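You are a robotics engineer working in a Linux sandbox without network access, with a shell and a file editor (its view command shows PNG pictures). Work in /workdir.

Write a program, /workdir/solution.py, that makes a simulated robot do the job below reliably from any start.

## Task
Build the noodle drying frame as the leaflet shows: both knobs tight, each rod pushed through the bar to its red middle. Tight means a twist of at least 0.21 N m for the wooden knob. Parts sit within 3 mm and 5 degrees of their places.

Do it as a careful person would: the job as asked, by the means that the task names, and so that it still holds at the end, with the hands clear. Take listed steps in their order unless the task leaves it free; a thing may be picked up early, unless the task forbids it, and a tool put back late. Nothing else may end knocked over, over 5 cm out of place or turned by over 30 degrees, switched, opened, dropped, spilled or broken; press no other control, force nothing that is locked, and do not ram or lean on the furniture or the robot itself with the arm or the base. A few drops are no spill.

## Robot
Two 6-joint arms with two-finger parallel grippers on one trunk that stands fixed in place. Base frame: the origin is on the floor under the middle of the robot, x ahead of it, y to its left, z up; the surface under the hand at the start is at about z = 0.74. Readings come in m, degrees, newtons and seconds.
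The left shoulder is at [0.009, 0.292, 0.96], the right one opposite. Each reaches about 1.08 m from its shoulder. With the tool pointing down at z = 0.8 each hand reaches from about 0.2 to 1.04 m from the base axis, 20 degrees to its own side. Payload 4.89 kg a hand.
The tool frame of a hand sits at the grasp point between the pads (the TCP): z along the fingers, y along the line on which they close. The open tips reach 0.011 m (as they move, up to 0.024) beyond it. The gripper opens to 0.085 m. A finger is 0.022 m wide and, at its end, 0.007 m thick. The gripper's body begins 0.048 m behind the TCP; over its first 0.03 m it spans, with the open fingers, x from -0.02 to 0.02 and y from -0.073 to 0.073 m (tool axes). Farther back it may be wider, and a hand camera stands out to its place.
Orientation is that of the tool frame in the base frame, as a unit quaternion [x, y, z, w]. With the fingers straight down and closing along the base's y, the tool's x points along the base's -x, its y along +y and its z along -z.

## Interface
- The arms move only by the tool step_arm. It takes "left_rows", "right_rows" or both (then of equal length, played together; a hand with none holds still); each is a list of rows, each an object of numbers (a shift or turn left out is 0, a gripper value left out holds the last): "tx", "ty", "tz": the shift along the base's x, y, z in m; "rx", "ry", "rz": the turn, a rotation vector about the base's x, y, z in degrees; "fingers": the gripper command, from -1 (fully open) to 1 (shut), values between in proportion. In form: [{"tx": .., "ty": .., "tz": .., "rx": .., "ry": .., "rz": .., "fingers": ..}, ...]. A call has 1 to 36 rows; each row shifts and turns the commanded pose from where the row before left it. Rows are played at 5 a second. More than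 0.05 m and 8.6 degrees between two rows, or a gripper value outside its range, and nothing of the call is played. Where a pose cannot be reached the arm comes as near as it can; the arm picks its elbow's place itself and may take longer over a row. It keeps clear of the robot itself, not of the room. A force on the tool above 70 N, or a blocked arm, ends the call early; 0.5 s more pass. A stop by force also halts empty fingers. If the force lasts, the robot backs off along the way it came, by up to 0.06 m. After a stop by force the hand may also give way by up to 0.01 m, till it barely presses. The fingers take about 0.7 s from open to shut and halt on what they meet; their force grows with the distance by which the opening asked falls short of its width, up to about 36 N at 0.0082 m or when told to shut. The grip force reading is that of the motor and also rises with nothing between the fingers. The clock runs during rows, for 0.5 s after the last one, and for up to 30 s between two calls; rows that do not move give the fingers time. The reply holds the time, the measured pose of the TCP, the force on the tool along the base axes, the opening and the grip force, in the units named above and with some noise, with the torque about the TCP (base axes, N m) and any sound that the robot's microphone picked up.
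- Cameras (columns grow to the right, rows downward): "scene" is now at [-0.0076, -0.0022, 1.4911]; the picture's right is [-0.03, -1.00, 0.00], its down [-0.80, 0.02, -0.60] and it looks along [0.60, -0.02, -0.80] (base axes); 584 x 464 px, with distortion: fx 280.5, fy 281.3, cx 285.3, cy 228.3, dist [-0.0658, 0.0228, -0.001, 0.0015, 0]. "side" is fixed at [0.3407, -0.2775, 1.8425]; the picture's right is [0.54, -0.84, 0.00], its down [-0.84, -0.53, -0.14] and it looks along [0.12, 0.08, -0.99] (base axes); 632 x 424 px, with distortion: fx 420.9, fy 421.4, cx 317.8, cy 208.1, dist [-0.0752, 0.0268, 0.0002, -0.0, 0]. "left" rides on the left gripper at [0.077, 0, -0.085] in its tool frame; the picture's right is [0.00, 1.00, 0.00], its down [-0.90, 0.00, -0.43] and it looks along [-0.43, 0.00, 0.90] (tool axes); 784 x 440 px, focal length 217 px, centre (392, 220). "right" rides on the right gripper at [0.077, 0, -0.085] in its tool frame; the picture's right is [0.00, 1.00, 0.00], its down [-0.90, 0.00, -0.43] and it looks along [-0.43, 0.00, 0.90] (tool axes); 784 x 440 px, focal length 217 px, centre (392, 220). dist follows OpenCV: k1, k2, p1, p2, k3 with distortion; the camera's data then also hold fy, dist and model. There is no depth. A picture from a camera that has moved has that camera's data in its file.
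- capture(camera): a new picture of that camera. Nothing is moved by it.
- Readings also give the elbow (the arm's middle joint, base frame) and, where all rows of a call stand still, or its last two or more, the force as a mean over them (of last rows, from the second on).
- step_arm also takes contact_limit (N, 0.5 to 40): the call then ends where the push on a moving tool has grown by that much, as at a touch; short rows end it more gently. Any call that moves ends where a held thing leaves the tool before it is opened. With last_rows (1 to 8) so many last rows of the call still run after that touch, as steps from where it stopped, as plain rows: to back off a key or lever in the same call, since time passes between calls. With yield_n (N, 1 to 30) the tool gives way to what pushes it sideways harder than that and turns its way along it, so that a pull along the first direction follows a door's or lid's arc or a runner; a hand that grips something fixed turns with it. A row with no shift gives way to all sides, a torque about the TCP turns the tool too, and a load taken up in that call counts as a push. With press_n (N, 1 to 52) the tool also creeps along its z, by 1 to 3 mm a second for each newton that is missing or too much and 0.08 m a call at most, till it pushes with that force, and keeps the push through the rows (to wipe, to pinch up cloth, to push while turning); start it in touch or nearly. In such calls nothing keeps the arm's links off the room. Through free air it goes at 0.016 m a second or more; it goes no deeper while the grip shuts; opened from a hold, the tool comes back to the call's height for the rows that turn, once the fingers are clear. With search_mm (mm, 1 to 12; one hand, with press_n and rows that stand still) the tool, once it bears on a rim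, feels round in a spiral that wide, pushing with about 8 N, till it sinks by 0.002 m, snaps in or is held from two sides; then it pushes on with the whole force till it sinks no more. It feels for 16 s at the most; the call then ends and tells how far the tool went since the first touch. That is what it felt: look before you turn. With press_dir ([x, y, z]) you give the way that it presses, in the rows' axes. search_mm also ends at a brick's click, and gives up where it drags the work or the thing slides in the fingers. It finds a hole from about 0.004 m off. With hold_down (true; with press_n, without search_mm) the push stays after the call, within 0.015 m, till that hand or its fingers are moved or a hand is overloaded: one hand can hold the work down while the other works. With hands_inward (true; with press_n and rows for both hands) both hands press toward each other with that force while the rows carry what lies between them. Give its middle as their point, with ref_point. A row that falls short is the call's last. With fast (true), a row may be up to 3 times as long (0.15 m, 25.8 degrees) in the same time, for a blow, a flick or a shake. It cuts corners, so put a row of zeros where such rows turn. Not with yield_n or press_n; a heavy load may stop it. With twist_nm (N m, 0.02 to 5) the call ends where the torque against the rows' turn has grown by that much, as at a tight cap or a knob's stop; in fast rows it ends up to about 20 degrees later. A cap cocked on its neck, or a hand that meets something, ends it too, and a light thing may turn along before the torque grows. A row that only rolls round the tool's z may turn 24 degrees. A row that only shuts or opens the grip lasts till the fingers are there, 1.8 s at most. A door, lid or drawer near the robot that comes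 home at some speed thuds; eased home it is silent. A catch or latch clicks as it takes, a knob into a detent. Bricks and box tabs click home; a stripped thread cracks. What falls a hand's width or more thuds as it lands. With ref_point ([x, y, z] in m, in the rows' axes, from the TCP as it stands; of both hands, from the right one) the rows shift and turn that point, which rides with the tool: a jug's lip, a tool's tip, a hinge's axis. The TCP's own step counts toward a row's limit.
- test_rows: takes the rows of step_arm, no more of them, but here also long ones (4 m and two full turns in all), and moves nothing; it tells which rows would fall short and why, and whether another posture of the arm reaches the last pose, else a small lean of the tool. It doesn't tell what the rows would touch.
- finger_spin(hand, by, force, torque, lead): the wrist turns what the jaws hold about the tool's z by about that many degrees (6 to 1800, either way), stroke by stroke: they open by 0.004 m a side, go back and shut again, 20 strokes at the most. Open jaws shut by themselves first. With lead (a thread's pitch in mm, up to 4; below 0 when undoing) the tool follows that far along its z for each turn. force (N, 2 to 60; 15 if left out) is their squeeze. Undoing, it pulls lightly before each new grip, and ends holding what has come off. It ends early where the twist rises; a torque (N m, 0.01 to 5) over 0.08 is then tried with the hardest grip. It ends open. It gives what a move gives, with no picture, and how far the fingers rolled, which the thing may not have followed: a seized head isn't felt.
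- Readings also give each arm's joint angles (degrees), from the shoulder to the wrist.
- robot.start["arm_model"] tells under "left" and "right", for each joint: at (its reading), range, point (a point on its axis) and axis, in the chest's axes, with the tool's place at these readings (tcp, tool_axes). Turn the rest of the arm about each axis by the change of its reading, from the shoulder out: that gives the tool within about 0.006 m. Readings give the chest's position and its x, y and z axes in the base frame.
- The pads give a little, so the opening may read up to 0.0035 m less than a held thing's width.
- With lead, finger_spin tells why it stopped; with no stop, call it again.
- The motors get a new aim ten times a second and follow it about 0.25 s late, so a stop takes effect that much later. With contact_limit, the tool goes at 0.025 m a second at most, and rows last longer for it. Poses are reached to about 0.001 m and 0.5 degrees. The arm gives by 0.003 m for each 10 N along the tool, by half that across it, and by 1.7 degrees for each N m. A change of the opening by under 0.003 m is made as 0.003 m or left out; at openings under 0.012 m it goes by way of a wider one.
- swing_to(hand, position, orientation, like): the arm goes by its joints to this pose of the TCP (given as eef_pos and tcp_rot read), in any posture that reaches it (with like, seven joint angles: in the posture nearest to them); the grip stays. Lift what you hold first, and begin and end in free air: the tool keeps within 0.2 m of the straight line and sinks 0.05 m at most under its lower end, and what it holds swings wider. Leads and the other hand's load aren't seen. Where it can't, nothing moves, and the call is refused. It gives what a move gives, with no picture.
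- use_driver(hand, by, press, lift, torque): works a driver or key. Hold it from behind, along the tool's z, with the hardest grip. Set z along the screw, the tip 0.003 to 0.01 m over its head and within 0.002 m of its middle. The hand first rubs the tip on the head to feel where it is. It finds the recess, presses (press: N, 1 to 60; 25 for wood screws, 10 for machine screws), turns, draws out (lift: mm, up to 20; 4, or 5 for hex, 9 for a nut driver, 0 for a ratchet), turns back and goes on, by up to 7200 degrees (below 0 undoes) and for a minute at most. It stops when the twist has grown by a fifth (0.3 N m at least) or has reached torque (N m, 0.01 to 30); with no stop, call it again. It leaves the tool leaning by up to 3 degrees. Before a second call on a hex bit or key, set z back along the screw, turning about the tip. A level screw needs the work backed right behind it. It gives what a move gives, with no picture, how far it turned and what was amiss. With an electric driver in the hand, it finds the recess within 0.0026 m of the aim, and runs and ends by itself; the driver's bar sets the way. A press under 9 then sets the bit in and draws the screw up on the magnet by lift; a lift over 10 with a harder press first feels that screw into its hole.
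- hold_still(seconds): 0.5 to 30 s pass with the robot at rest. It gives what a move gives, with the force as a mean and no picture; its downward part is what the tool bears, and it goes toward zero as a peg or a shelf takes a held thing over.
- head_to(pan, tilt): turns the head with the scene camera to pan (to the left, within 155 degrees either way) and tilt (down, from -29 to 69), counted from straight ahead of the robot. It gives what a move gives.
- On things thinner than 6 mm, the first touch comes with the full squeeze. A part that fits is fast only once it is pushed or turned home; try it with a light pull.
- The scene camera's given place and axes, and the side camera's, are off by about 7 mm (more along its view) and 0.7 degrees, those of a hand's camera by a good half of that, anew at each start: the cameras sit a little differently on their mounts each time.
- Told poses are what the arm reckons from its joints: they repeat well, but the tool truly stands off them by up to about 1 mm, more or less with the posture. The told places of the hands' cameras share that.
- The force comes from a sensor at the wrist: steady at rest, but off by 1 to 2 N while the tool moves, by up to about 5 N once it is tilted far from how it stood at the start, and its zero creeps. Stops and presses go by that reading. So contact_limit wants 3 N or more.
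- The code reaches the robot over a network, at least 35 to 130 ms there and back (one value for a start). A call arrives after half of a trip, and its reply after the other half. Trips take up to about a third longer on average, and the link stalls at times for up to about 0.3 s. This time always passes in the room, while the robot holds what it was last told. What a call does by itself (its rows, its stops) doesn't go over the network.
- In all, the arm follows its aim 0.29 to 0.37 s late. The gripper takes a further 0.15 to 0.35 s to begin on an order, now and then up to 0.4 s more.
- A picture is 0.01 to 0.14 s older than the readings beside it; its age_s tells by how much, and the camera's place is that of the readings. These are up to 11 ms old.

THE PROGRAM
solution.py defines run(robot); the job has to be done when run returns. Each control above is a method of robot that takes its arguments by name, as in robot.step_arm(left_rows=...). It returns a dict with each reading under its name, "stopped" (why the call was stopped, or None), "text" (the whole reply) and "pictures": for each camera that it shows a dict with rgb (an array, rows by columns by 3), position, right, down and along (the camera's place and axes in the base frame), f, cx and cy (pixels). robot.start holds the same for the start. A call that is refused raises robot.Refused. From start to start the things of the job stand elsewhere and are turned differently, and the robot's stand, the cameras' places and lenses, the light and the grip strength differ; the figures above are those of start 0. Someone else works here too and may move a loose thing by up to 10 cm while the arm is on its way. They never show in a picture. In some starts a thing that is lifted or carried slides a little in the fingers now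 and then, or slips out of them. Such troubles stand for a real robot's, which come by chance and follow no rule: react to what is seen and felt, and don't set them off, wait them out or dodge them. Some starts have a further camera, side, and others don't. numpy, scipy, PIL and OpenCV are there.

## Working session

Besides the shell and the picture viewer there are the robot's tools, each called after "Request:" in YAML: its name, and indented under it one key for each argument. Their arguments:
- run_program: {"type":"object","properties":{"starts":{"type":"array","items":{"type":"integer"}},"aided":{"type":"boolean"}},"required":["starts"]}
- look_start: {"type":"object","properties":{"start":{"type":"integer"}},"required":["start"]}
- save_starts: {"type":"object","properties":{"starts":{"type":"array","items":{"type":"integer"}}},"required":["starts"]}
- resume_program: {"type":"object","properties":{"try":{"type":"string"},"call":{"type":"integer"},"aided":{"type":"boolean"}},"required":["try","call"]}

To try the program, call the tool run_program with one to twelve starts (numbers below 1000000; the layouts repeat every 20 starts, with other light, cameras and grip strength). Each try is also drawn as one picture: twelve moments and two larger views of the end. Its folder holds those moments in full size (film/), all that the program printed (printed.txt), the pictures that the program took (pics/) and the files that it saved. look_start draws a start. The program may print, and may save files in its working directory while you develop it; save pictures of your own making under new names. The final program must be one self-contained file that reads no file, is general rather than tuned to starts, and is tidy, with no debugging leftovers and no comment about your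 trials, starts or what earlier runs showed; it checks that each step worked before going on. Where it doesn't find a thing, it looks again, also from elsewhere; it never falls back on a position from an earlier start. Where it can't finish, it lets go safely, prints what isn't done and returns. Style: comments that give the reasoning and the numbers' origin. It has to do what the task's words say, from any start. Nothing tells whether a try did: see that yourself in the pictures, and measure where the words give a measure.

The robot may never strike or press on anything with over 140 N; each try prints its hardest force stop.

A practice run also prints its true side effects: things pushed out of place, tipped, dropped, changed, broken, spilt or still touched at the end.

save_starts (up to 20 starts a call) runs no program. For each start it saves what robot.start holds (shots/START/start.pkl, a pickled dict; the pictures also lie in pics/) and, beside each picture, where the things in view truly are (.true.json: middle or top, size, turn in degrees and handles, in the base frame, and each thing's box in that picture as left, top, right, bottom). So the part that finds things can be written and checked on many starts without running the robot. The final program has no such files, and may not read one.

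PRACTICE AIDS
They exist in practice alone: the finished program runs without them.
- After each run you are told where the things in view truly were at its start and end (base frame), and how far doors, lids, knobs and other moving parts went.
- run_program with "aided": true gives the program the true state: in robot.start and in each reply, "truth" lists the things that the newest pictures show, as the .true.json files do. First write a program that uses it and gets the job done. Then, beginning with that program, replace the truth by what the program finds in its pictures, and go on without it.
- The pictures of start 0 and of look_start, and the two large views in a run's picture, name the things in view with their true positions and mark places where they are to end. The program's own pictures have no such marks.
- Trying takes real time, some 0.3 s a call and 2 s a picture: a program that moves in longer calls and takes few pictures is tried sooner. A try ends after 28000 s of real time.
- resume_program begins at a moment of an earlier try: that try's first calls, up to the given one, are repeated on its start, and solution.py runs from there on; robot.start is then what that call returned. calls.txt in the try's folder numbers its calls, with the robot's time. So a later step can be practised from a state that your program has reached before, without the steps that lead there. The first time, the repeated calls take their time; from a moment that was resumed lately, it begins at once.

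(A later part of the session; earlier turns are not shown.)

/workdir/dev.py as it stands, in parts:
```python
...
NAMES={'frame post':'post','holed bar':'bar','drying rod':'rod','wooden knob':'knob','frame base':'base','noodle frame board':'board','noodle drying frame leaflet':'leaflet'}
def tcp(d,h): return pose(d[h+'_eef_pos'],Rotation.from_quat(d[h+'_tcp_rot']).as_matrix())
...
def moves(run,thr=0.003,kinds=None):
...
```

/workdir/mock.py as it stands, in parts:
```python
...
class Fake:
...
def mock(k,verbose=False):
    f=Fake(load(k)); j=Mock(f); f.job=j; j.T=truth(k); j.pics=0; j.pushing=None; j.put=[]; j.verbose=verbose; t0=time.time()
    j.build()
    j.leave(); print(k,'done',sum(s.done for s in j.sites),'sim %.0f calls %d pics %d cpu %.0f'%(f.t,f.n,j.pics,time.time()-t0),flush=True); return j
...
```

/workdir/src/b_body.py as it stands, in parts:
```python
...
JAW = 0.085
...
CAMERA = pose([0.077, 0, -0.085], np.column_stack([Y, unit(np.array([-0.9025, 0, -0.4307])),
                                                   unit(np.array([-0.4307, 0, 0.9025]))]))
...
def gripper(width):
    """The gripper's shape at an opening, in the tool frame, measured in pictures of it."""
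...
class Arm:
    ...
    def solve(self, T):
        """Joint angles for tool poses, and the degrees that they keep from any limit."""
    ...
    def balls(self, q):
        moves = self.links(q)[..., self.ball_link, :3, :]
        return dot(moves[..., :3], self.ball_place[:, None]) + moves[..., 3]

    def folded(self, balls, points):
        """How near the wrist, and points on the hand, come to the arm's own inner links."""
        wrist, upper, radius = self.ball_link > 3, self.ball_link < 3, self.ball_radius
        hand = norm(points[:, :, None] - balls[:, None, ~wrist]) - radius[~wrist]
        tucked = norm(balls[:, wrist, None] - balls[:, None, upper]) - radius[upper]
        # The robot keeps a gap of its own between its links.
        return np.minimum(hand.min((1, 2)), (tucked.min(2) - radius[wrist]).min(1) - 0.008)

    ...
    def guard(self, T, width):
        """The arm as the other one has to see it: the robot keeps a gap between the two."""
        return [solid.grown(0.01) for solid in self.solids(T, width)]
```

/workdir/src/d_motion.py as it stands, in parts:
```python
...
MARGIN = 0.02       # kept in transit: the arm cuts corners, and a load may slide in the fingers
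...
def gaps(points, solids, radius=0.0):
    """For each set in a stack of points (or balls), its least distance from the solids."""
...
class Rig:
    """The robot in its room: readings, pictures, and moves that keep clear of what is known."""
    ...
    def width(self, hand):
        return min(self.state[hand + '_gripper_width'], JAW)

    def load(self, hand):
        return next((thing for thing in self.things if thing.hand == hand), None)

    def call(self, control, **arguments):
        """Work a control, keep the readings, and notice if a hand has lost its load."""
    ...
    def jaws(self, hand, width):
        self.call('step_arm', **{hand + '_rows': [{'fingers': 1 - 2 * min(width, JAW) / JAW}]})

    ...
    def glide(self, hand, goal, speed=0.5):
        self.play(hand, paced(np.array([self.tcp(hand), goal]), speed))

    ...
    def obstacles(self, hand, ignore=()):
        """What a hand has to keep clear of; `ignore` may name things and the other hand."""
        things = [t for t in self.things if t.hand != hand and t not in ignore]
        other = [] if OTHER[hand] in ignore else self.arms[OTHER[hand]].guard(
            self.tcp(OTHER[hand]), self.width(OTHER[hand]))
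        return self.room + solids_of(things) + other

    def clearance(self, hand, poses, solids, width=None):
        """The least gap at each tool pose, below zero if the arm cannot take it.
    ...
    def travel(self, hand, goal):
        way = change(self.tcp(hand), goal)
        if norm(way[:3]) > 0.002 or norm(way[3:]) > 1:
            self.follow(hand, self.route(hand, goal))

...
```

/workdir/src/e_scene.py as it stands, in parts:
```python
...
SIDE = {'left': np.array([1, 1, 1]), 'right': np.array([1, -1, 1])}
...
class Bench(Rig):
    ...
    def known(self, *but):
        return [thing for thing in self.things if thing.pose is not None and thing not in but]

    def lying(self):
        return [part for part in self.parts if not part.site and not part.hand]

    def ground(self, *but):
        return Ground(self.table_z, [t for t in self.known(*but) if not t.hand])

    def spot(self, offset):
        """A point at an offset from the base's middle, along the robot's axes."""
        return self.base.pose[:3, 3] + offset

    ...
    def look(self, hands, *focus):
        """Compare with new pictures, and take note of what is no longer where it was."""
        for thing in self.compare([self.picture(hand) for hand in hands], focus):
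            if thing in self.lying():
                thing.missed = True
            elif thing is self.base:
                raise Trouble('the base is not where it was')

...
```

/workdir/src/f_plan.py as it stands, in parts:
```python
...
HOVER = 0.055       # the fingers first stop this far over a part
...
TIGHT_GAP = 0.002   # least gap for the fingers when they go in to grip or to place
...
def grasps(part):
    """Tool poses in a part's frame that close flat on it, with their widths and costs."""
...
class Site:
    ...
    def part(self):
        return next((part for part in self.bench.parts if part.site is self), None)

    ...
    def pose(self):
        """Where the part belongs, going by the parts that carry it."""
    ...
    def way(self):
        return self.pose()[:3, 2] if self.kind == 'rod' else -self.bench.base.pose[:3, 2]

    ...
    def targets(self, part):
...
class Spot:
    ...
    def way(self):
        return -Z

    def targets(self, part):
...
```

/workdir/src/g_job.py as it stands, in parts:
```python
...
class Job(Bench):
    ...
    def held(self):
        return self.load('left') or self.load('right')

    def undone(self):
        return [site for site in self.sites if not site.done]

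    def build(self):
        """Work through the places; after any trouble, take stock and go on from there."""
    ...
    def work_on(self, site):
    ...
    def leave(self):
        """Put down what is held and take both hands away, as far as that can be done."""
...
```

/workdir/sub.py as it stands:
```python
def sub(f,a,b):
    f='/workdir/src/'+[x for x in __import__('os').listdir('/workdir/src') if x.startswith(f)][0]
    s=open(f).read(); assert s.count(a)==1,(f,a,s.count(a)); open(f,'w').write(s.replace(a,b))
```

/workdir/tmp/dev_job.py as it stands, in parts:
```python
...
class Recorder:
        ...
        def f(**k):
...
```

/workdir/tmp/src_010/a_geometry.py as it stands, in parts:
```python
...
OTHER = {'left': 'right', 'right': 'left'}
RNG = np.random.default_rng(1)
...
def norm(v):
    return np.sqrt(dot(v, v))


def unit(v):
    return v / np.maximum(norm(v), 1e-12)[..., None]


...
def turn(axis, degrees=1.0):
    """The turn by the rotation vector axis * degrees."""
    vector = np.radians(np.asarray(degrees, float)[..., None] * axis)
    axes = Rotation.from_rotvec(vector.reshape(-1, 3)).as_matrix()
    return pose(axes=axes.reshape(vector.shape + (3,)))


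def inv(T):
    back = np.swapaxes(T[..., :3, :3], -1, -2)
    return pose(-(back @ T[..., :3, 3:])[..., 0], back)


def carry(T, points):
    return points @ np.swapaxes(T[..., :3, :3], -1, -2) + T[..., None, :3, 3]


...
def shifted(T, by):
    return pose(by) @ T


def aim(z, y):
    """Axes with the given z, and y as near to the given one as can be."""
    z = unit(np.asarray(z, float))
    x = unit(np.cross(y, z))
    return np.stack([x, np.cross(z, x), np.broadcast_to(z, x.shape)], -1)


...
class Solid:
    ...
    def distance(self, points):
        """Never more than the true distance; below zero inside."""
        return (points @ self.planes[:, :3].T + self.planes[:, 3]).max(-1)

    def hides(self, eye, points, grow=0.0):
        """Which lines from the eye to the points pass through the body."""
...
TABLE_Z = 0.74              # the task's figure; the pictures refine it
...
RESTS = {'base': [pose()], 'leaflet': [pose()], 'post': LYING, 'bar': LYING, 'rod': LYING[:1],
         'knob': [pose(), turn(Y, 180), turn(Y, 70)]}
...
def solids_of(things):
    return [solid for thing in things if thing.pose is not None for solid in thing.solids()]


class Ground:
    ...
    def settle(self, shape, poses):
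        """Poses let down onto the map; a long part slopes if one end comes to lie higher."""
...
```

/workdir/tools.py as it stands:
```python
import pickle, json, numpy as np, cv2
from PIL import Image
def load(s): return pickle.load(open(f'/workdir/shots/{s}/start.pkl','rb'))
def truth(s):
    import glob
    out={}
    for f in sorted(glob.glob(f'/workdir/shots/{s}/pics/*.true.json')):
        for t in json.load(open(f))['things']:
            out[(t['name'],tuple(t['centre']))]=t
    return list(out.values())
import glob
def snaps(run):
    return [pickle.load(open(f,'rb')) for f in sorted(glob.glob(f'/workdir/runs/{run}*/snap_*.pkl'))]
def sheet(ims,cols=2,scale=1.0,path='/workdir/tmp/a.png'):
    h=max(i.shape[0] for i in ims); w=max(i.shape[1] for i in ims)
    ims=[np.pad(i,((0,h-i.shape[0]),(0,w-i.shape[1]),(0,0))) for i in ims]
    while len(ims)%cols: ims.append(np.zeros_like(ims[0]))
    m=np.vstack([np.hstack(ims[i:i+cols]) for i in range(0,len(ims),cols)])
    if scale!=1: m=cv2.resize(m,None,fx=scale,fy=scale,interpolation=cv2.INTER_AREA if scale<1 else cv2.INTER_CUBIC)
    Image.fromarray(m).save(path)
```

```bash
cd /workdir && cat > tmp/d1.py <<'EOF'
exec(open('/workdir/mock.py').read().split("if __name__")[0])
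import traceback
_route=Rig.route
def route(s,hand,goal):
    try: return _route(s,hand,goal)
    except Trouble:
        ends=np.array([s.tcp(hand),goal]); arm=s.arms[hand]
        print('ROUTE FAIL',hand,[f.name for f in traceback.extract_stack()[-4:-1]],s.clearance(hand,ends,s.obstacles(hand)),ends[:,:3,3],arm.solve(ends)[0].round(), 'folded',arm.folded(arm.balls(arm.solve(ends)[0]),carry(ends,gripper(.05).points[::12])))
        s.fails=getattr(s,'fails',0)+1
        if s.fails>12: raise SystemExit
        raise
Rig.route=route
mock(2,False); j=mock(6,True)
EOF
python3 tmp/d1.py 2>&1 | cut -c1-220; python3 -c "
exec(open('/workdir/dev.py').read())
for k in range(20):
    T=truth(k); print(k,[(NAMES[x['name']],x['centre'][:2],x['yaw']) for x in T if NAMES[x['name']] in('base','bar','post')])"
```

```text
2 done 11 sim 940 calls 250 pics 124 cpu 19
   post left w32+24 hold [-14.   0.  77.] pick z[-0.77  0.   -0.64] x[-0.6  0.   0.8] place z[ 0.64  0.   -0.77] x[-0.8  0.  -0.6] q[ 58.  31.  93. 148. 123.  51.]
   watch right False [-0.03 -0.33  0.39] off 0.40
   post left w32+24 hold [-16.   0.   9.] pick z[-0.5   0.   -0.87] x[-0.9  0.   0.5] place z[ 0.87  0.   -0.5 ] x[-0.5  0.  -0.9] q[ 42.  31. 139. 223. 125.  24.]
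   watch right True [ 0.09 -0.17  0.15] off 0.11
   bar left w30+24 hold [  0.  15. -62.] pick z[ 0.12 -0.63 -0.77] x[-0.1  0.8 -0.6] place z[ 0.   -0.64 -0.77] x[-0.   0.8 -0.6] q[ 16.   4. 121. 138.  52. -70.]
ROUTE FAIL left ['pick', 'pick', 'travel'] [0.0241 0.0041] [[ 0.3953  0.09    0.9185]
 [ 0.6121 -0.0109  0.8376]] [[ 47.  25. 143. 217. 129.  28.]
 [ 15.  36. 108. 164.  55. -58.]] folded [0.0461 0.0772]
no clear way for the left arm
   bar left w30+24 hold [  0.  15. -62.] pick z[ 0.12 -0.63 -0.77] x[-0.1  0.8 -0.6] place z[ 0.   -0.64 -0.77] x[-0.   0.8 -0.6] q[ 16.   4. 121. 138.  52. -70.]
ROUTE FAIL left ['pick', 'pick', 'travel'] [ 0.03   -0.0084] [[ 0.5     0.42    1.1   ]
 [ 0.6121 -0.0109  0.8376]] [[-18. -10. 105.  95.  90. -18.]
 [ 15.  36. 108. 164.  55. -58.]] folded [0.0741 0.0772]
no clear way for the left arm
   bar left w30+24 hold [  0.  15. -62.] pick z[ 0.12 -0.63 -0.77] x[-0.1  0.8 -0.6] place z[ 0.   -0.64 -0.77] x[-0.   0.8 -0.6] q[ 16.   4. 121. 138.  52. -70.]
ROUTE FAIL left ['pick', 'pick', 'travel'] [ 0.03   -0.0084] [[ 0.5     0.42    1.1   ]
 [ 0.6121 -0.0109  0.8376]] [[-18. -10. 105.  95.  90. -18.]
 [ 15.  36. 108. 164.  55. -58.]] folded [0.0741 0.0772]
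no clear way for the left arm
   bar left w30+24 hold [  0.  15. -62.] pick z[ 0.12 -0.63 -0.77] x[-0.1  0.8 -0.6] place z[ 0.   -0.64 -0.77] x[-0.   0.8 -0.6] q[ 16.   4. 121. 138.  52. -70.]
ROUTE FAIL left ['pick', 'pick', 'travel'] [ 0.03   -0.0084] [[ 0.5     0.42    1.1   ]
 [ 0.6121 -0.0109  0.8376]] [[-18. -10. 105.  95.  90. -18.]
 [ 15.  36. 108. 164.  55. -58.]] folded [0.0741 0.0772]
no clear way for the left arm
   bar left w30+24 hold [  0.  15. -62.] pick z[ 0.12 -0.63 -0.77] x[-0.1  0.8 -0.6] place z[ 0.   -0.64 -0.77] x[-0.   0.8 -0.6] q[ 16.   4. 121. 138.  52. -70.]
ROUTE FAIL left ['pick', 'pick', 'travel'] [ 0.03   -0.0084] [[ 0.5     0.42    1.1   ]
 [ 0.6121 -0.0109  0.8376]] [[-18. -10. 105.  95.  90. -18.]
 [ 15.  36. 108. 164.  55. -58.]] folded [0.0741 0.0772]
no clear way for the left arm
   bar left w30+24 hold [  0.  15. -62.] pick z[ 0.12 -0.63 -0.77] x[-0.1  0.8 -0.6] place z[ 0.   -0.64 -0.77] x[-0.   0.8 -0.6] q[ 16.   4. 121. 138.  52. -70.]
ROUTE FAIL left ['pick', 'pick', 'travel'] [ 0.03   -0.0084] [[ 0.5     0.42    1.1   ]
 [ 0.6121 -0.0109  0.8376]] [[-18. -10. 105.  95.  90. -18.]
 [ 15.  36. 108. 164.  55. -58.]] folded [0.0741 0.0772]
no clear way for the left arm
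   bar left w30+24 hold [  0.  15. -62.] pick z[ 0.12 -0.63 -0.77] x[-0.1  0.8 -0.6] place z[ 0.   -0.64 -0.77] x[-0.   0.8 -0.6] q[ 16.   4. 121. 138.  52. -70.]
ROUTE FAIL left ['pick', 'pick', 'travel'] [ 0.03   -0.0084] [[ 0.5     0.42    1.1   ]
 [ 0.6121 -0.0109  0.8376]] [[-18. -10. 105.  95.  90. -18.]
 [ 15.  36. 108. 164.  55. -58.]] folded [0.0741 0.0772]
no clear way for the left arm
   bar left w30+24 hold [  0.  15. -62.] pick z[ 0.12 -0.63 -0.77] x[-0.1  0.8 -0.6] place z[ 0.   -0.64 -0.77] x[-0.   0.8 -0.6] q[ 16.   4. 121. 138.  52. -70.]
ROUTE FAIL left ['pick', 'pick', 'travel'] [ 0.03   -0.0084] [[ 0.5     0.42    1.1   ]
 [ 0.6121 -0.0109  0.8376]] [[-18. -10. 105.  95.  90. -18.]
 [ 15.  36. 108. 164.  55. -58.]] folded [0.0741 0.0772]
no clear way for the left arm
   bar left w30+24 hold [  0.  15. -62.] pick z[ 0.12 -0.63 -0.77] x[-0.1  0.8 -0.6] place z[ 0.   -0.64 -0.77] x[-0.   0.8 -0.6] q[ 16.   4. 121. 138.  52. -70.]
ROUTE FAIL left ['pick', 'pick', 'travel'] [ 0.03   -0.0084] [[ 0.5     0.42    1.1   ]
 [ 0.6121 -0.0109  0.8376]] [[-18. -10. 105.  95.  90. -18.]
 [ 15.  36. 108. 164.  55. -58.]] folded [0.0741 0.0772]
no clear way for the left arm
   bar left w30+24 hold [  0.  15. -62.] pick z[ 0.12 -0.63 -0.77] x[-0.1  0.8 -0.6] place z[ 0.   -0.64 -0.77] x[-0.   0.8 -0.6] q[ 16.   4. 121. 138.  52. -70.]
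ROUTE FAIL left ['pick', 'pick', 'travel'] [ 0.03   -0.0084] [[ 0.5     0.42    1.1   ]
 [ 0.6121 -0.0109  0.8376]] [[-18. -10. 105.  95.  90. -18.]
 [ 15.  36. 108. 164.  55. -58.]] folded [0.0741 0.0772]
no clear way for the left arm
6 done 2 sim 261 calls 80 pics 49 cpu 19
0 [('post', [0.539, 0.31], -90.0), ('post', [0.539, 0.235], -90.0), ('bar', [0.65, -0.05], -90.0), ('base', [0.505, -0.05], -90.0)]
1 [('post', [0.539, 0.41], -90.0), ('post', [0.539, 0.335], -90.0), ('bar', [0.65, 0.05], -90.0), ('base', [0.505, 0.05], -90.0)]
2 [('post', [0.539, 0.31], -90.0), ('post', [0.539, 0.235], -90.0), ('bar', [0.689, -0.069], -81.0), ('base', [0.505, -0.05], -90.0)]
3 [('post', [0.489, 0.41], -90.0), ('post', [0.489, 0.335], -90.0), ('bar', [0.6, 0.05], -90.0), ('base', [0.455, 0.05], -90.0)]
4 [('post', [0.539, 0.41], -90.0), ('post', [0.539, 0.335], -90.0), ('bar', [0.672, 0.116], -85.0), ('base', [0.505, 0.05], -90.0)]
5 [('post', [0.489, 0.46], -90.0), ('post', [0.489, 0.385], -90.0), ('bar', [0.577, 0.113], 92.0), ('base', [0.455, 0.1], -90.0)]
6 [('post', [0.489, 0.31], -90.0), ('post', [0.489, 0.235], -90.0), ('bar', [0.624, -0.072], -79.0), ('base', [0.455, -0.05], -90.0)]
7 [('post', [0.539, 0.41], -90.0), ('post', [0.539, 0.335], -90.0), ('bar', [0.65, 0.05], -90.0), ('base', [0.505, 0.05], -90.0)]
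8 [('post', [0.489, 0.36], -90.0), ('post', [0.489, 0.285], -90.0), ('bar', [0.6, 0.0], -90.0), ('base', [0.455, 0.0], -90.0)]
9 [('post', [0.539, 0.41], -90.0), ('post', [0.539, 0.335], -90.0), ('bar', [0.691, 0.067], -79.0), ('base', [0.505, 0.05], -90.0)]
10 [('post', [0.489, 0.36], -90.0), ('post', [0.489, 0.285], -90.0), ('bar', [0.617, 0.016], -86.0), ('base', [0.455, 0.0], -90.0)]
11 [('post', [0.539, 0.41], -90.0), ('post', [0.539, 0.335], -90.0), ('bar', [0.667, 0.074], -104.0), ('base', [0.505, 0.05], -90.0)]
12 [('post', [0.439, 0.41], -90.0), ('post', [0.439, 0.335], -90.0), ('bar', [0.589, 0.028], -100.0), ('base', [0.405, 0.05], -90.0)]
13 [('post', [0.539, 0.31], -90.0), ('post', [0.539, 0.235], -90.0), ('bar', [0.65, -0.05], -90.0), ('base', [0.505, -0.05], -90.0)]
14 [('post', [0.489, 0.41], -90.0), ('post', [0.489, 0.335], -90.0), ('bar', [0.6, 0.05], -90.0), ('base', [0.455, 0.05], -90.0)]
15 [('post', [0.489, 0.41], -90.0), ('post', [0.489, 0.335], -90.0), ('bar', [0.602, 0.077], 97.0), ('base', [0.455, 0.05], -90.0)]
16 [('post', [0.539, 0.51], -90.0), ('post', [0.539, 0.435], -90.0), ('bar', [0.665, 0.143], -90.0), ('base', [0.505, 0.15], -90.0)]
17 [('post', [0.539, 0.41], -90.0), ('post', [0.539, 0.335], -90.0), ('bar', [0.666, 0.033], 88.0), ('base', [0.505, 0.05], -90.0)]
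18 [('post', [0.539, 0.41], -90.0), ('post', [0.539, 0.335], -90.0), ('bar', [0.633, 0.065], 100.0), ('base', [0.505, 0.05], -90.0)]
19 [('post', [0.539, 0.46], -90.0), ('post', [0.539, 0.385], -90.0), ('bar', [0.728, 0.068], -90.0), ('base', [0.505, 0.1], -90.0)]
```

```bash
cd /workdir && cat > tmp/d2.py <<'EOF'
exec(open('/workdir/mock.py').read().split("if __name__")[0])
import traceback
_watch=Rig.watch
def watch(self,hand,target,wishes,upright=False,also=()):
    ok=_watch(self,hand,target,wishes,upright,also)
    if not ok:
        wishes, count = np.atleast_2d(wishes), 1500
        stray = RNG.normal(size=(count, 3)) * np.linspace(0, 0.12, count)[:, None]
        eyes = target + wishes[RNG.integers(0, len(wishes), count)] + stray
        roll = RNG.uniform(-180, 180, count) * RNG.uniform(0, 1, count)
        tools = pose(eyes, aim(target - eyes, Z)) @ turn(Z, roll + 180 * upright) @ inv(CAMERA)
        arm, solids = self.arms[hand], self.obstacles(hand) + list(also)
        q, spare = arm.solve(tools)
        u=(spare>8); print('spare',u.sum()); u&=norm(eyes-target)>.12; print(u.sum())
        for solid in solids:
            if solid.distance(target) > 0.012: u &= ~solid.hides(target, eyes, 0.005)
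        print('sight',u.sum(), 'target',target,'wishes',wishes)
        c=self.clearance(hand,tools[u],solids,JAW); print('clear',(c>MARGIN).sum(),(c>.01).sum(),(c>0).sum())
        for name,S in(('room',self.room),('things',solids_of(self.things)),('also',list(also)),('none',[])):
            c=self.clearance(hand,tools[u],S,JAW); print(name,(c>MARGIN).sum(),(c>.01).sum())
        c=self.clearance(hand,tools[u],solids,JAW); print((eyes[u]-target)[c>.01].round(2)[:20], c[c>.01][:20])
        raise SystemExit
    return ok
Rig.watch=watch
j=mock(6,True)
EOF
python3 tmp/d2.py 2>&1 | cut -c1-220
```

```text
   post left w32+24 hold [-14.   0.  77.] pick z[-0.77  0.   -0.64] x[-0.6  0.   0.8] place z[ 0.64  0.   -0.77] x[-0.8  0.  -0.6] q[ 58.  31.  93. 148. 123.  51.]
spare 1048
927
sight 748 target [ 0.455 -0.19   0.794] wishes [[ 0.064   0.128   0.0448]
 [-0.064   0.128   0.0448]
 [ 0.064  -0.128   0.0448]
 [-0.064  -0.128   0.0448]]
clear 1 3 27
room 456 508
things 197 300
also 24 26
none 721 742
[[-0.07 -0.23  0.02]
 [ 0.02 -0.27  0.02]
 [-0.01 -0.3  -0.  ]] [0.0108 0.03   0.019 ]
```

```bash
cd /workdir && cat > tmp/e5.py <<'EOF'
from sub import sub
sub('e', '''        self.table_z = TABLE_Z

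''', '''        self.table_z = TABLE_Z
        self.steadying = False      # the left hand holds the frame
        self.tried = []             # (hand, tool pose) of the goes at the present step

''')
sub('e', '''    def park(self, hand):
        """Beside the board, above all that stands on the table and out of the other's way."""
        self.travel(hand, pose([0.5, self.spot(0.47 * SIDE[hand])[1], 1.1], aim(-Z, Y)))
''', '''    def parking(self, hand):
        """Beside the board, above all that stands on the table and out of the other's way."""
        return pose([0.5, self.spot(0.47 * SIDE[hand])[1], 1.1], aim(-Z, Y))

    def park(self, hand):
        self.travel(hand, self.parking(hand))

    def surroundings(self, hand, part):
        """What a hand will have to avoid with a part, once the other is parked or steadies."""
        other = OTHER[hand]
        if self.steadying:
            return self.obstacles(hand, [part])
        return self.obstacles(hand, [part, other]) + self.arms[other].guard(self.parking(other), JAW)
''')
sub('f', '''HOVER = 0.055       # the fingers first stop this far over a part
''', '''HOVER = 0.055       # the fingers first stop this far over a part,
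LOOK_WIDTH = 0.06   # and this far apart, so that it shows between them
''')
sub('f', '''def choose(rig, part, site):''', '''def alike(A, B):
    """Whether poses are within about 25 mm or 30 degrees of each other."""
    return np.linalg.norm((A - B)[..., :3, :] * [1.35, 1.35, 1.35, 40], axis=(-2, -1)) < 1


def choose(rig, part, site):''')
sub('f', '''        costs.append(np.where(spare > 4, cost, np.inf))
''', '''        for by, failed in rig.tried:
            cost = cost + 2.5 * (by == hand) * (alike(tools, failed) | alike(grips, failed))
        costs.append(np.where(spare > 4, cost, np.inf))
''')
sub('f', '''    tools, costs = targets[:, None] @ holds, []
''', '''    grips, tools, costs = part.pose @ holds, targets[:, None] @ holds, []
''')
sub('f', '''        (now, _), (first, spare0), (then, spare1) = map(arm.solve, (rig.tcp(hand),
                                                                    part.pose @ holds, tools))
''', '''        (now, _), (first, spare0), (then, spare1) = map(arm.solve, (rig.tcp(hand), grips, tools))
''')
sub('f', '''    solids = {hand: rig.obstacles(hand, ignore=[part]) for hand in hands}

    def clear(hand, poses, width, also=()):
        # A grip that has been made already will do as long as nothing touches.
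        least = 0.0005 if part.hand else TIGHT_GAP
        return rig.clearance(hand, poses, solids[hand] + list(also), width).min() > least
''', '''    solids = {hand: rig.surroundings(hand, part) for hand in hands}

    def clear(hand, poses, width, also=(), gap=TIGHT_GAP):
        # A grip that has been made already will do as long as nothing touches.
        least = 0.0005 if part.hand else gap
        return rig.clearance(hand, poses, solids[hand] + list(also), width).min() > least
''')
sub('f', '''        down = shifted(part.pose @ holds[k], np.array([0, 0.012, 0.03, HOVER])[:, None] * Z)
        if part.hand or clear(hand, down[:1], widths[k]):
            return next((widths[k] + more for more in (0.024, 0.013, 0.007)
                         if part.hand or clear(hand, down, widths[k] + more, part.solids())), None)
        return None
''', '''        if part.hand:
            return widths[k]
        down = shifted(grips[k], np.array([0, 0.012, 0.03, HOVER])[:, None] * Z)
        if clear(hand, down[:1], widths[k]) and clear(hand, down[-1:], LOOK_WIDTH, gap=MARGIN / 2):
            return next((widths[k] + more for more in (0.024, 0.013, 0.007)
                         if clear(hand, down, widths[k] + more, part.solids())), None)
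        return None
''')
sub('g', '''        self.surveyed = self.steadying = False
''', '''        self.surveyed = False
''')
sub('g', '''                    self.work_on(site)
                    if not self.undone():''', '''                    self.work_on(site)
                    if site.done:
                        self.tried = []
                    if not self.undone():''')
sub('g', '''        self.travel(hand, shifted(was @ plan.hold, HOVER * Z))
        # It may have been moved meanwhile, and from here it shows best.
        if self.width(hand) < 0.06:
            self.jaws(hand, 0.06)
        self.look([hand], part)
''', '''        self.tried.append((hand, was @ plan.hold))
        self.jaws(hand, min(self.width(hand), LOOK_WIDTH))
        self.travel(hand, shifted(was @ plan.hold, HOVER * Z))
        # It may have been moved meanwhile, and from here it shows best.
        self.jaws(hand, LOOK_WIDTH)
        self.look([hand], part)
''')
sub('d', '''        self.call('step_arm', **{hand + '_rows': [{'fingers': 1 - 2 * min(width, JAW) / JAW}]})
''', '''        if abs(width - self.width(hand)) > 0.003:       # the gripper makes no finer change
            self.call('step_arm', **{hand + '_rows': [{'fingers': 1 - 2 * min(width / JAW, 1)}]})
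''')
sub('g', '''        tool = plan.target @ plan.hold
        self.travel(hand, shifted(tool, -(site''', '''        tool = plan.target @ plan.hold
        self.tried.append((hand, tool))
        self.travel(hand, shifted(tool, -(site''')
sub('g', '''            wishes = [distance * unit(side * across + 0.35 * Z + skew * np.cross(across, Z))
                      for side in (1, -1) for skew in (0.5, -0.5)]
''', '''            wishes = distance * unit(np.array([side * across + 0.35 * Z + skew * np.cross(across, Z)
                                               for side in (1, -1) for skew in (0.5, -0.5)]))
''')
sub('g', '''            self.watch(OTHER[hand], mouth, wishes, also=later)
''', '''            if not self.watch(OTHER[hand], mouth, wishes, also=later):
                self.watch(OTHER[hand], mouth, 1.8 * wishes, also=later)
''')
sub('g', '''        self.jaws(hand, 0.06)
        self.glide(hand, shifted(self.tcp(hand), 0.035 * Z))
''', '''        self.jaws(hand, LOOK_WIDTH)
        self.glide(hand, shifted(self.tcp(hand), 0.035 * Z))
''')
EOF
grep -c "def parking" src/e_scene.py; PYTHONPATH=/workdir python3 tmp/e5.py && grep -n "jaws(" src/*.py
```

```text
0
src/d_motion.py:92:    def jaws(self, hand, width):
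src/d_motion.py:242:                    self.jaws(hand, JAW)        # out of the picture's middle
src/g_job.py:163:        self.jaws(hand, min(self.width(hand), LOOK_WIDTH))
src/g_job.py:166:        self.jaws(hand, LOOK_WIDTH)
src/g_job.py:176:        self.jaws(hand, plan.opening)
src/g_job.py:182:            self.jaws(hand, 0)
src/g_job.py:185:            self.jaws(hand, plan.opening)
src/g_job.py:204:        self.jaws(hand, self.width(hand) + RELEASE)
src/g_job.py:321:            self.jaws(hand, 0.05)
src/g_job.py:331:        self.jaws(hand, LOOK_WIDTH)
src/g_job.py:358:        self.jaws('left', 0.05)
src/g_job.py:364:        self.jaws('left', 0.022)
src/g_job.py:370:            self.jaws('left', 0.05)
```

```bash
cd /workdir && cat > fuzz.py <<'EOF'
# mock with parts scattered as if moved or dropped
exec(open('/workdir/mock.py').read().split("if __name__")[0])
import io,contextlib
class Fuzz(Mock):
    def work_on(s,site):
        if site.tries==1 and not s.held():
            parts=sorted([p for p in s.lying() if p.kind==site.kind],key=lambda p:norm(p.pose[:3,3]-site.pose()[:3,3]))
            if s.r.uniform()<(.6 if site.kind!='rod' else .35):
                p=parts[0]; others=solids_of(s.known(p)); G=s.ground(p)
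                for _ in range(200):
                    c=p.pose[:3,3]+(site.pose()[:3,3]-p.pose[:3,3])*s.r.choice([0,0,s.r.uniform(),1])
                    a=s.r.uniform(0,2*np.pi); c=c+np.array([np.cos(a),np.sin(a),0])*s.r.uniform(.02,.13)
                    R=RESTS[p.kind]; T=pose(c)@turn(Z,s.r.uniform(0,360))@R[s.r.integers(len(R))]
                    T=G.settle(p.shape,T[None])[0]
                    if gaps(carry(T,p.shape.points)[None],others)[0]>-.0025 and T[0,3]>.23 and T[2,3]<.80: break
                else: return super().work_on(site)
                p.pose=T; s.notes.append(f'{site}: {p.kind} to {(T[:3,3]-s.spot(0)).round(3)} z{T[:3,2].round(2)}'); print(s.notes[-1])
        return super().work_on(site)
def fuzz(seed,verbose=False):
    global RNG
    RNG=np.random.default_rng(seed); k=seed%20
    f=Fake(load(k)); j=Fuzz(f); f.job=j; j.T=truth(k); j.pics=0; j.pushing=None; j.put=[]; j.verbose=True; j.r=np.random.default_rng(seed); j.notes=[]; t0=time.time()
    out=io.StringIO()
    with contextlib.redirect_stdout(sys.stdout if verbose else out): j.build(); j.leave()
    L=out.getvalue().splitlines(); open(f'/workdir/tmp/fz/{seed}.txt','w').write(out.getvalue())
    odd=[l for l in L if not l.startswith('  ') and ' to [' not in l or '!!' in l]
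    print(seed,'done',sum(s.done for s in j.sites),'sim %.0f cpu %.0f'%(f.t,time.time()-t0),'downs',sum('down ' in l for l in L),'nowatch',sum('False' in l for l in L),{l:odd.count(l) for l in odd} or '',flush=True); return j
if __name__=='__main__':
    if len(sys.argv)==2: fuzz(int(sys.argv[1]),True)
    else:
        for k in range(int(sys.argv[1]),int(sys.argv[2])): fuzz(k)
EOF
mkdir -p tmp/fz; (timeout 560 python3 fuzz.py 0 20 > tmp/m1.txt 2>&1 & timeout 560 python3 fuzz.py 20 40 > tmp/m2.txt 2>&1; wait; cat tmp/m1.txt tmp/m2.txt | cut -c1-250)
```

```text
0 done 4 sim 699 cpu 62 downs 0 nowatch 0 {'no knob can be gripped': 10}
1 done 11 sim 1066 cpu 39 downs 3 nowatch 3 {'no clear way for the left arm': 3}
2 done 11 sim 1016 cpu 21 downs 1 nowatch 0 
3 done 11 sim 975 cpu 35 downs 0 nowatch 1 {'no clear way for the left arm': 1}
4 done 11 sim 984 cpu 23 downs 1 nowatch 0 
5 done 11 sim 1197 cpu 41 downs 6 nowatch 0 
6 done 2 sim 278 cpu 33 downs 0 nowatch 0 {'no bar can be gripped': 10}
7 done 11 sim 1118 cpu 56 downs 3 nowatch 0 {'no clear way for the left arm': 1}
8 done 11 sim 938 cpu 12 downs 0 nowatch 0 
9 done 10 sim 1101 cpu 176 downs 2 nowatch 1 {'no rod can be gripped': 10}
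10 done 11 sim 973 cpu 14 downs 1 nowatch 0 
11 done 11 sim 992 cpu 19 downs 1 nowatch 0 
12 done 11 sim 1080 cpu 24 downs 3 nowatch 0 
20 done 11 sim 1009 cpu 23 downs 1 nowatch 0 
21 done 11 sim 989 cpu 43 downs 1 nowatch 0 
22 done 4 sim 676 cpu 24 downs 3 nowatch 0 {'no knob can be gripped': 7}
23 done 11 sim 1017 cpu 18 downs 2 nowatch 0 
24 done 11 sim 1026 cpu 24 downs 2 nowatch 0 
25 done 10 sim 1201 cpu 164 downs 4 nowatch 0 {'no rod can be gripped': 10}
26 done 10 sim 1034 cpu 149 downs 0 nowatch 0 {'no rod can be gripped': 10}
27 done 11 sim 939 cpu 14 downs 0 nowatch 0 
28 done 11 sim 938 cpu 16 downs 0 nowatch 0 
29 done 0 sim 184 cpu 25 downs 0 nowatch 0 {'no post can be gripped': 10}
30 done 11 sim 1064 cpu 16 downs 3 nowatch 0 
31 done 11 sim 1018 cpu 17 downs 2 nowatch 0 
32 done 11 sim 1060 cpu 17 downs 3 nowatch 0 
```

```bash
cd /workdir && for k in 0 6 9 22 25 26 29; do echo "== $k"; grep -v "watch" tmp/fz/$k.txt | uniq | tail -5 | cut -c1-200; done; for k in 1 3 7; do echo "== $k"; grep -B3 -A2 "no clear" tmp/fz/$k.txt | cut -c1-200; done
```

```text
== 0
   post left w32+24 hold [-16.   0.   9.] pick z[ 0.39  0.31 -0.87] x[0.7 0.5 0.5] place z[ 0.87  0.   -0.5 ] x[-0.5  0.  -0.9] q[ 37.  33. 135. 222. 121.  20.]
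   bar right w30+24 hold [ 0. 16.  0.] pick z[-0.  0. -1.] x[-0. -1.  0.] place z[-0.  0. -1.] x[-0. -1. -0.] q[ 26.  13.  97. 110.  90. -64.]
knob at -140 mm: knob to [0.001 0.171 0.028] z[0.92 0.2  0.34]
   knob right w31+24 hold [ 0. -0. 21.] pick z[-0.  0. -1.] x[ 0.5 -0.9 -0. ] place z[-0.  0. -1.] x[ 0.9 -0.5 -0. ] q[  12.    1.  105.  106.   90. -138.]
no knob can be gripped
== 6
post at -140 mm: post to [-0.091 -0.049  0.018] z[-0.65 -0.72 -0.22]
   post right w32+24 hold [-19.   0. -19.] pick z[ 0.46  0.51 -0.73] x[0.5 0.5 0.7] place z[ 0.87  0.   -0.5 ] x[-0.5  0.  -0.9] q[ 26.  40. 151. 248. 112.  14.]
   post left w32+24 hold [-16.   0.   9.] pick z[-0.5   0.   -0.87] x[-0.9  0.   0.5] place z[ 0.87  0.   -0.5 ] x[-0.5  0.  -0.9] q[ 42.  31. 139. 223. 125.  24.]
bar: bar to [ 0.277  0.014 -0.002] z[ 1.    0.06 -0.03]
no bar can be gripped
== 9
   rod right w10+13 hold [-15.   0. -58.] pick z[ 0.5   0.   -0.87] x[-0.9  0.  -0.5] place z[ 0.5   0.   -0.87] x[-0.9 -0.  -0.5] q[ 50.  19.  99. 139. 113.  46.]
   rod right w10+13 hold [-15.   0. -58.] pick z[ 0.5   0.   -0.87] x[-0.9  0.  -0.5] place z[ 0.5   0.   -0.87] x[-0.9 -0.  -0.5] q[ 48.  15. 105. 142. 112.  43.]
   rod right w10+13 hold [-16.   0. -56.] pick z[ 0.34  0.   -0.94] x[-0.9  0.  -0.3] place z[ 0.34  0.   -0.94] x[-0.9 -0.  -0.3] q[ 41.  11. 106. 132. 103.  40.]
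   rod right w10+24 hold [-16.   0. -56.] pick z[ 0.34  0.   -0.94] x[-0.9  0.  -0.3] place z[ 0.34  0.   -0.94] x[-0.9 -0.  -0.3] q[ 38.   7. 111. 134. 102.  36.]
no rod can be gripped
== 22
   knob left w31+24 hold [  0.   0. -16.] pick z[ 0. -0. -1.] x[-0.  1. -0.] place z[ 0.  0. -1.] x[-0.  1. -0.] q[  2.  27. 115. 142.  90. -88.]
   down knob [0.67  0.31  0.769] tilt 180
   knob left w31+24 hold [  0.   0. -16.] pick z[ 0.  0. -1.] x[-0.  1. -0.] place z[ 0.  0. -1.] x[-0.  1. -0.] q[ -3.  26. 117. 143.  90. -93.]
   down knob [0.63  0.31  0.769] tilt 180
no knob can be gripped
== 25
   rod right w10+13 hold [-16.   0. -56.] pick z[ 0.34  0.   -0.94] x[-0.9  0.  -0.3] place z[ 0.34 -0.   -0.94] x[-0.9  0.  -0.3] q[ 52.  17.  97. 127. 106.  50.]
   rod right w10+13 hold [-17.   0. -53.] pick z[ 0.17  0.   -0.98] x[-1.   0.  -0.2] place z[ 0.17 -0.   -0.98] x[-1.   0.  -0.2] q[ 46.  14.  98. 119.  97.  45.]
rod at -60 mm: rod to [ 0.088 -0.043 -0.008] z[ 0.08 -1.   -0.  ]
   rod right w10+24 hold [-17.   0. -53.] pick z[ 0.17  0.   -0.98] x[-1.   0.  -0.2] place z[ 0.17 -0.   -0.98] x[-1.   0.  -0.2] q[ 43.  10. 103. 120.  97.  42.]
no rod can be gripped
== 26
   rod right w10+13 hold [-17.   0. -53.] pick z[ 0.17  0.   -0.98] x[-1.   0.  -0.2] place z[ 0.17 -0.   -0.98] x[-1.   0.  -0.2] q[ 37.   2. 112. 122.  96.  36.]
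   rod right w10+13 hold [-17.   0. -50.] pick z[ 0.  0. -1.] x[-1.  0. -0.] place z[ 0. -0. -1.] x[-1.  0. -0.] q[ 30.   1. 110. 111.  90.  30.]
   rod right w10+24 hold [-17.   0. -53.] pick z[ 0.17  0.   -0.98] x[-1.   0.  -0.2] place z[ 0.17 -0.   -0.98] x[-1.   0.  -0.2] q[ 28.  -6. 120. 123.  95.  27.]
rod at -100 mm: rod to [ 0.035 -0.069  0.018] z[-0.44  0.9   0.  ]
no rod can be gripped
== 29
post at -140 mm: post to [0.031 0.319 0.003] z[ 0.99  0.13 -0.  ]
no post can be gripped
== 1
   watch right True [ 0.13 -0.15  0.07] off 0.07
bar: bar to [-0.01  -0.079  0.027] z[-0.17  0.99 -0.  ]
   bar left w30+24 hold [ 0. 17. 10.] pick z[ 0.08 -0.49 -0.87] x[-0.1  0.9 -0.5] place z[ 0.   -0.5  -0.87] x[ 0.   0.9 -0.5] q[ 13.   6. 113. 126.  61. -75.]
no clear way for the left arm
   watch right False [-0.08 -0.47  0.27] off 0.34
no clear way for the left arm
   watch right False [-0.08 -0.47  0.27] off 0.34
no clear way for the left arm
   watch right False [-0.08 -0.47  0.27] off 0.34
   watch right True [-0.21 -0.1   0.07] off 0.00
== 3
post at -140 mm: post to [0.008 0.27  0.003] z[-0.91  0.41 -0.  ]
   post right w24+24 hold [ 0. 16.  6.] pick z[ 0.31 -0.14 -0.94] x[-0.9  0.4 -0.3] place z[-0.   -0.94 -0.34] x[-0.  -0.3  0.9] q[ 44.  45.  76.  58. 132. -19.]
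   watch left True [-0.24  0.15  0.08] off 0.14
no clear way for the left arm
   watch left False [-0.24  0.01 -0.04] off 0.34
post at +140 mm: post to [0.076 0.366 0.003] z[-0.99 -0.1  -0.  ]
== 7
knob at +140 mm: knob to [0.004 0.103 0.028] z[0. 0. 1.]
   watch left True [-0.17  0.12  0.15] off 0.16
   knob left w31+24 hold [ 13. -13.  11.] pick z[-0.61  0.61 -0.5 ] x[-0.4  0.4  0.9] place z[-0.61  0.61 -0.5 ] x[-0.4  0.4  0.9] q[  7.  45.  91.  82. 122. -21.]
no clear way for the left arm
   watch left True [-0.17  0.11  0.15] off 0.16
   knob left w31+24 hold [ 13. -13.  11.] pick z[-0.61  0.61 -0.5 ] x[-0.4  0.4  0.9] place z[-0.61  0.61 -0.5 ] x[-0.4  0.4  0.9] q[  7.  45.  91.  82. 122. -21.]
```

View /workdir/start0/pics/000_scene.png

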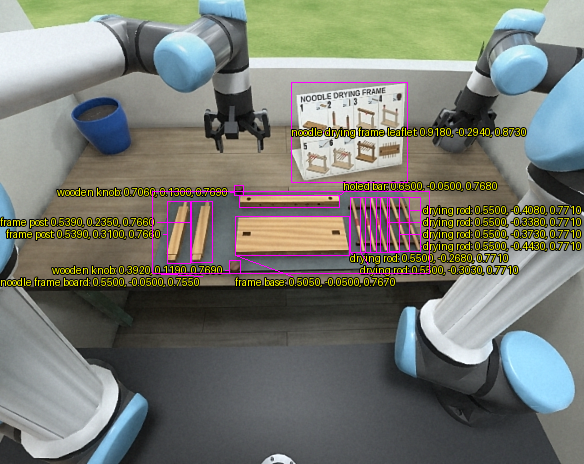

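```bash
cd /workdir && uniq tmp/fz/22.txt | cut -c1-200; uniq tmp/fz/7.txt | cut -c1-200 | sed -n '8,30p'; python3 - <<'EOF'
exec(open('/workdir/dev.py').read())
print('111'); moves('010_start111',0.01,('post',))
print('108'); moves('010_start108',0.01,('knob',))
print('3'); moves('010_start3',0.01,('post',))
EOF
```

```text
post at -140 mm: post to [-0.04  -0.198  0.018] z[ 0.97 -0.08  0.22]
   post right w32+24 hold [-12.   0.  40.] pick z[-0.45  0.04 -0.89] x[-0.9  0.1  0.5] place z[ 0.77  0.   -0.64] x[-0.6  0.  -0.8] q[ 20.  14. 145. 208. 105.  13.]
   watch left True [0.08 0.15 0.05] off 0.02
   post left w32+24 hold [-16.   0.   9.] pick z[-0.5   0.   -0.87] x[-0.9  0.   0.5] place z[ 0.87  0.   -0.5 ] x[-0.5  0.  -0.9] q[ 37.  33. 135. 222. 121.  20.]
   watch right True [ 0.09 -0.17  0.06] off 0.05
   bar right w30+24 hold [ 0. 16.  0.] pick z[-0. -0. -1.] x[ 0.2 -1.   0. ] place z[-0.  0. -1.] x[-0. -1. -0.] q[ 26.  13.  97. 110.  90. -64.]
   watch left True [-0.2   0.11  0.06] off 0.01
knob at -140 mm: knob to [0.171 0.009 0.002] z[-0.  0. -1.]
   knob left w31+24 hold [ 0.  0. 21.] pick z[-0. -0. -1.] x[ 0.  1. -0.] place z[-0.  0. -1.] x[ 1. -0. -0.] q[  44.   36.   57.   94.   90. -136.]
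   watch right True [ 0.09 -0.2   0.02] off 0.08
knob at +140 mm: knob to [ 0.219  0.046 -0.002] z[ 0. -0. -1.]
   knob left w31+24 hold [  0.   0. -16.] pick z[ 0. -0. -1.] x[-0.3  1.  -0. ] place z[ 0.  0. -1.] x[-0.3  1.  -0. ] q[  1.  35. 101. 136.  90. -74.]
   down knob [0.67  0.27  0.769] tilt 180
   knob left w31+24 hold [  0.   0. -16.] pick z[ 0. -0. -1.] x[-0.  1. -0.] place z[ 0.  0. -1.] x[-0.  1. -0.] q[  2.  27. 115. 142.  90. -88.]
   down knob [0.67  0.31  0.769] tilt 180
   knob left w31+24 hold [  0.   0. -16.] pick z[ 0.  0. -1.] x[-0.  1. -0.] place z[ 0.  0. -1.] x[-0.  1. -0.] q[ -3.  26. 117. 143.  90. -93.]
   down knob [0.63  0.31  0.769] tilt 180
no knob can be gripped
   watch left True [-0.16  0.04  0.1 ] off 0.16
   knob left w31+13 hold [-14.   0.  -8.] pick z[-0.87  0.   -0.5 ] x[-0.5  0.   0.9] place z[-0.   -0.77 -0.64] x[ 0.   0.6 -0.8] q[ -36.   31.  117.  113.   52. -138.]
   down knob [0.55  0.41  0.769] tilt 70
   watch left True [-0.17  0.08  0.12] off 0.16
   knob left w31+24 hold [-12.   0.  10.] pick z[ 0.    0.34 -0.94] x[-0.   0.9  0.3] place z[-0.   -0.77 -0.64] x[ 0.   0.6 -0.8] q[ -36.   31.  117.  113.   52. -138.]
   down knob [0.55  0.41  0.769] tilt 0
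   watch left True [-0.17  0.07  0.11] off 0.16
   knob left w31+24 hold [ 0.  0. 21.] pick z[-0. -0. -1.] x[ 0.5  0.9 -0. ] place z[-0.  0. -1.] x[ 1. -0. -0.] q[  37.   25.   76.  100.   90. -143.]
   watch right True [-0.08 -0.19  0.04] off 0.06
knob at +140 mm: knob to [0.004 0.103 0.028] z[0. 0. 1.]
   watch left True [-0.17  0.12  0.15] off 0.16
   knob left w31+24 hold [ 13. -13.  11.] pick z[-0.61  0.61 -0.5 ] x[-0.4  0.4  0.9] place z[-0.61  0.61 -0.5 ] x[-0.4  0.4  0.9] q[  7.  45.  91.  82. 122. -21.]
no clear way for the left arm
   watch left True [-0.17  0.11  0.15] off 0.16
   knob left w31+24 hold [ 13. -13.  11.] pick z[-0.61  0.61 -0.5 ] x[-0.4  0.4  0.9] place z[-0.61  0.61 -0.5 ] x[-0.4  0.4  0.9] q[  7.  45.  91.  82. 122. -21.]
   down knob [0.51  0.37  0.769] tilt 0
   knob left w31+24 hold [ 0.  0. 21.] pick z[-0. -0. -1.] x[ 0.5  0.9 -0. ] place z[-0. -0. -1.] x[ 0.9  0.5 -0. ] q[  12.    1.  105.  106.   90. -138.]
   watch right True [ 0.05 -0.21  0.06] off 0.08
   rod right w10+13 hold [-15.  -4. -56.] pick z[ 0.34  0.24 -0.91] x[-0.9  0.1 -0.3] place z[ 0.34  0.   -0.94] x[-0.9 -0.  -0.3] q[ 50.  24.  88. 125. 105.  48.]
   rod right w10+13 hold [-15.   0. -58.] pick z[ 0.5   0.   -0.87] x[-0.9  0.  -0.5] place z[ 0.5   0.   -0.87] x[-0.9 -0.  -0.5] q[ 50.  19.  99. 139. 113.  46.]
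   rod right w10+13 hold [-15.   0. -58.] pick z[ 0.5   0.   -0.87] x[-0.9  0.  -0.5] place z[ 0.5   0.   -0.87] x[-0.9 -0.  -0.5] q[ 48.  15. 105. 142. 112.  44.]
   rod right w10+13 hold [-15.   0. -58.] pick z[ 0.5   0.   -0.87] x[-0.9  0.  -0.5] place z[ 0.5   0.   -0.87] x[-0.9 -0.  -0.5] q[ 45.  11. 111. 144. 111.  40.]
   rod right w10+13 hold [-16.   0. -56.] pick z[ 0.34  0.   -0.94] x[-0.9  0.  -0.3] place z[ 0.34  0.   -0.94] x[-0.9 -0.  -0.3] q[ 38.   7. 111. 134. 102.  36.]
111
0 start 0.0 post [0.539, 0.41, 0.766] -90.0 90
0 start 0.0 post [0.539, 0.335, 0.766] -90.0 90
24 step_arm 76.3 post [0.53, 0.276, 0.766] -95.0 90
26 step_arm 80.0 post [0.527, 0.262, 0.766] -97.0 90
42 step_arm 113.7 post [0.527, 0.263, 0.82] -97.0 90
44 step_arm 120.6 post [0.504, -0.09, 0.933] -89.0 0
48 step_arm 129.3 post [0.504, -0.09, 0.909] -90.0 0
51 step_arm 132.3 post [0.505, -0.09, 0.884] -89.0 0
66 step_arm 160.0 post [0.539, 0.411, 0.821] -90.0 90
68 step_arm 165.7 post [0.504, 0.191, 0.932] -90.0 1
72 step_arm 178.1 post [0.504, 0.19, 0.908] -90.0 0
78 step_arm 182.9 post [0.504, 0.19, 0.884] -90.0 0
108
0 start 0.0 knob [0.634, 0.233, 0.769] 24.0 0
0 start 0.0 knob [0.697, 0.136, 0.756] -54.0 180
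126 step_arm 251.8 knob [0.616, 0.159, 0.769] 27.0 0
153 step_arm 313.2 knob [0.616, 0.159, 0.824] 27.0 0
155 step_arm 318.0 knob [0.454, -0.141, 1.054] 6.0 1
159 step_arm 330.2 knob [0.455, -0.14, 1.028] 6.0 1
170 finger_spin 412.1 knob [0.455, -0.14, 1.017] -16.0 0
189 step_arm 551.6 knob [0.698, 0.136, 0.81] -54.0 180
191 step_arm 555.3 knob [0.62, 0.319, 0.807] -54.0 180
193 step_arm 558.0 knob [0.62, 0.32, 0.783] -54.0 180
194 step_arm 559.8 knob [0.621, 0.32, 0.77] -55.0 180
210 step_arm 591.9 knob [0.621, 0.32, 0.824] -55.0 180
212 step_arm 598.8 knob [0.621, 0.321, 0.806] 166.0 69
214 step_arm 601.6 knob [0.621, 0.32, 0.78] 166.0 69
215 step_arm 603.3 knob [0.621, 0.32, 0.769] 167.0 71
216 step_arm 604.6 knob [0.617, 0.322, 0.769] 167.0 68
230 step_arm 633.3 knob [0.617, 0.321, 0.824] 167.0 69
232 step_arm 637.8 knob [0.621, 0.321, 0.807] 157.0 1
234 step_arm 640.6 knob [0.621, 0.322, 0.78] 157.0 2
235 step_arm 642.2 knob [0.62, 0.322, 0.77] 157.0 0
250 step_arm 671.0 knob [0.62, 0.322, 0.825] 157.0 0
252 step_arm 675.5 knob [0.454, 0.142, 1.053] 104.0 1
256 step_arm 685.1 knob [0.455, 0.14, 1.028] 104.0 1
269 finger_spin 763.4 knob [0.455, 0.139, 1.017] 74.0 0
3
0 start 0.0 post [0.489, 0.41, 0.766] -90.0 90
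0 start 0.0 post [0.489, 0.335, 0.766] -90.0 90
65 step_arm 158.8 post [0.49, 0.342, 0.821] -88.0 90
67 step_arm 166.3 post [0.456, -0.089, 0.933] 91.0 0
71 step_arm 174.0 post [0.455, -0.091, 0.909] 90.0 0
74 step_arm 176.9 post [0.455, -0.091, 0.884] 90.0 0
89 step_arm 202.7 post [0.489, 0.41, 0.821] -90.0 90
91 step_arm 208.7 post [0.454, 0.19, 0.933] -90.0 0
95 step_arm 218.4 post [0.455, 0.19, 0.909] -90.0 0
101 step_arm 223.0 post [0.455, 0.19, 0.884] -90.0 0
```

```bash
cd /workdir && cat > tmp/d3.py <<'EOF'
exec(open('/workdir/fuzz.py').read().split("if __name__")[0])
import pickle
_choose=choose
def choose(rig,part,site):
    t0=time.time(); n=[0,0]; _cl=rig.clearance
    def cl(*a):
        n[0]+=1; n[1]+=len(a[1]); return _cl(*a)
    rig.clearance=cl; p=_choose(rig,part,site); del rig.clearance
    print('      choose',part.kind,type(site).__name__,p is not None,n,'%.1fs'%(time.time()-t0))
    if p is None and isinstance(site,Spot):
        T,c=site.targets(part); print(len(T),'targets',len(grasps(part)[0]),'holds',len(gripper(.03).points)); raise SystemExit
    return p
fuzz(int(sys.argv[1]),True)
EOF
python3 tmp/d3.py 22 | cut -c1-200 | tail -22
```

```text
Traceback (most recent call last):
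  File "/workdir/tmp/d3.py", line 1, in <module>
    exec(open('/workdir/fuzz.py').read().split("if __name__")[0])
    ~~~~^^^^^^^^^^^^^^^^^^^^^^^^^^^^^^^^^^^^^^^^^^^^^^^^^^^^^^^^^
  File "<string>", line 2
    exec(open('/workdir/mock.py').read().split("
                                               ^
SyntaxError: unterminated string literal (detected at line 2)
```

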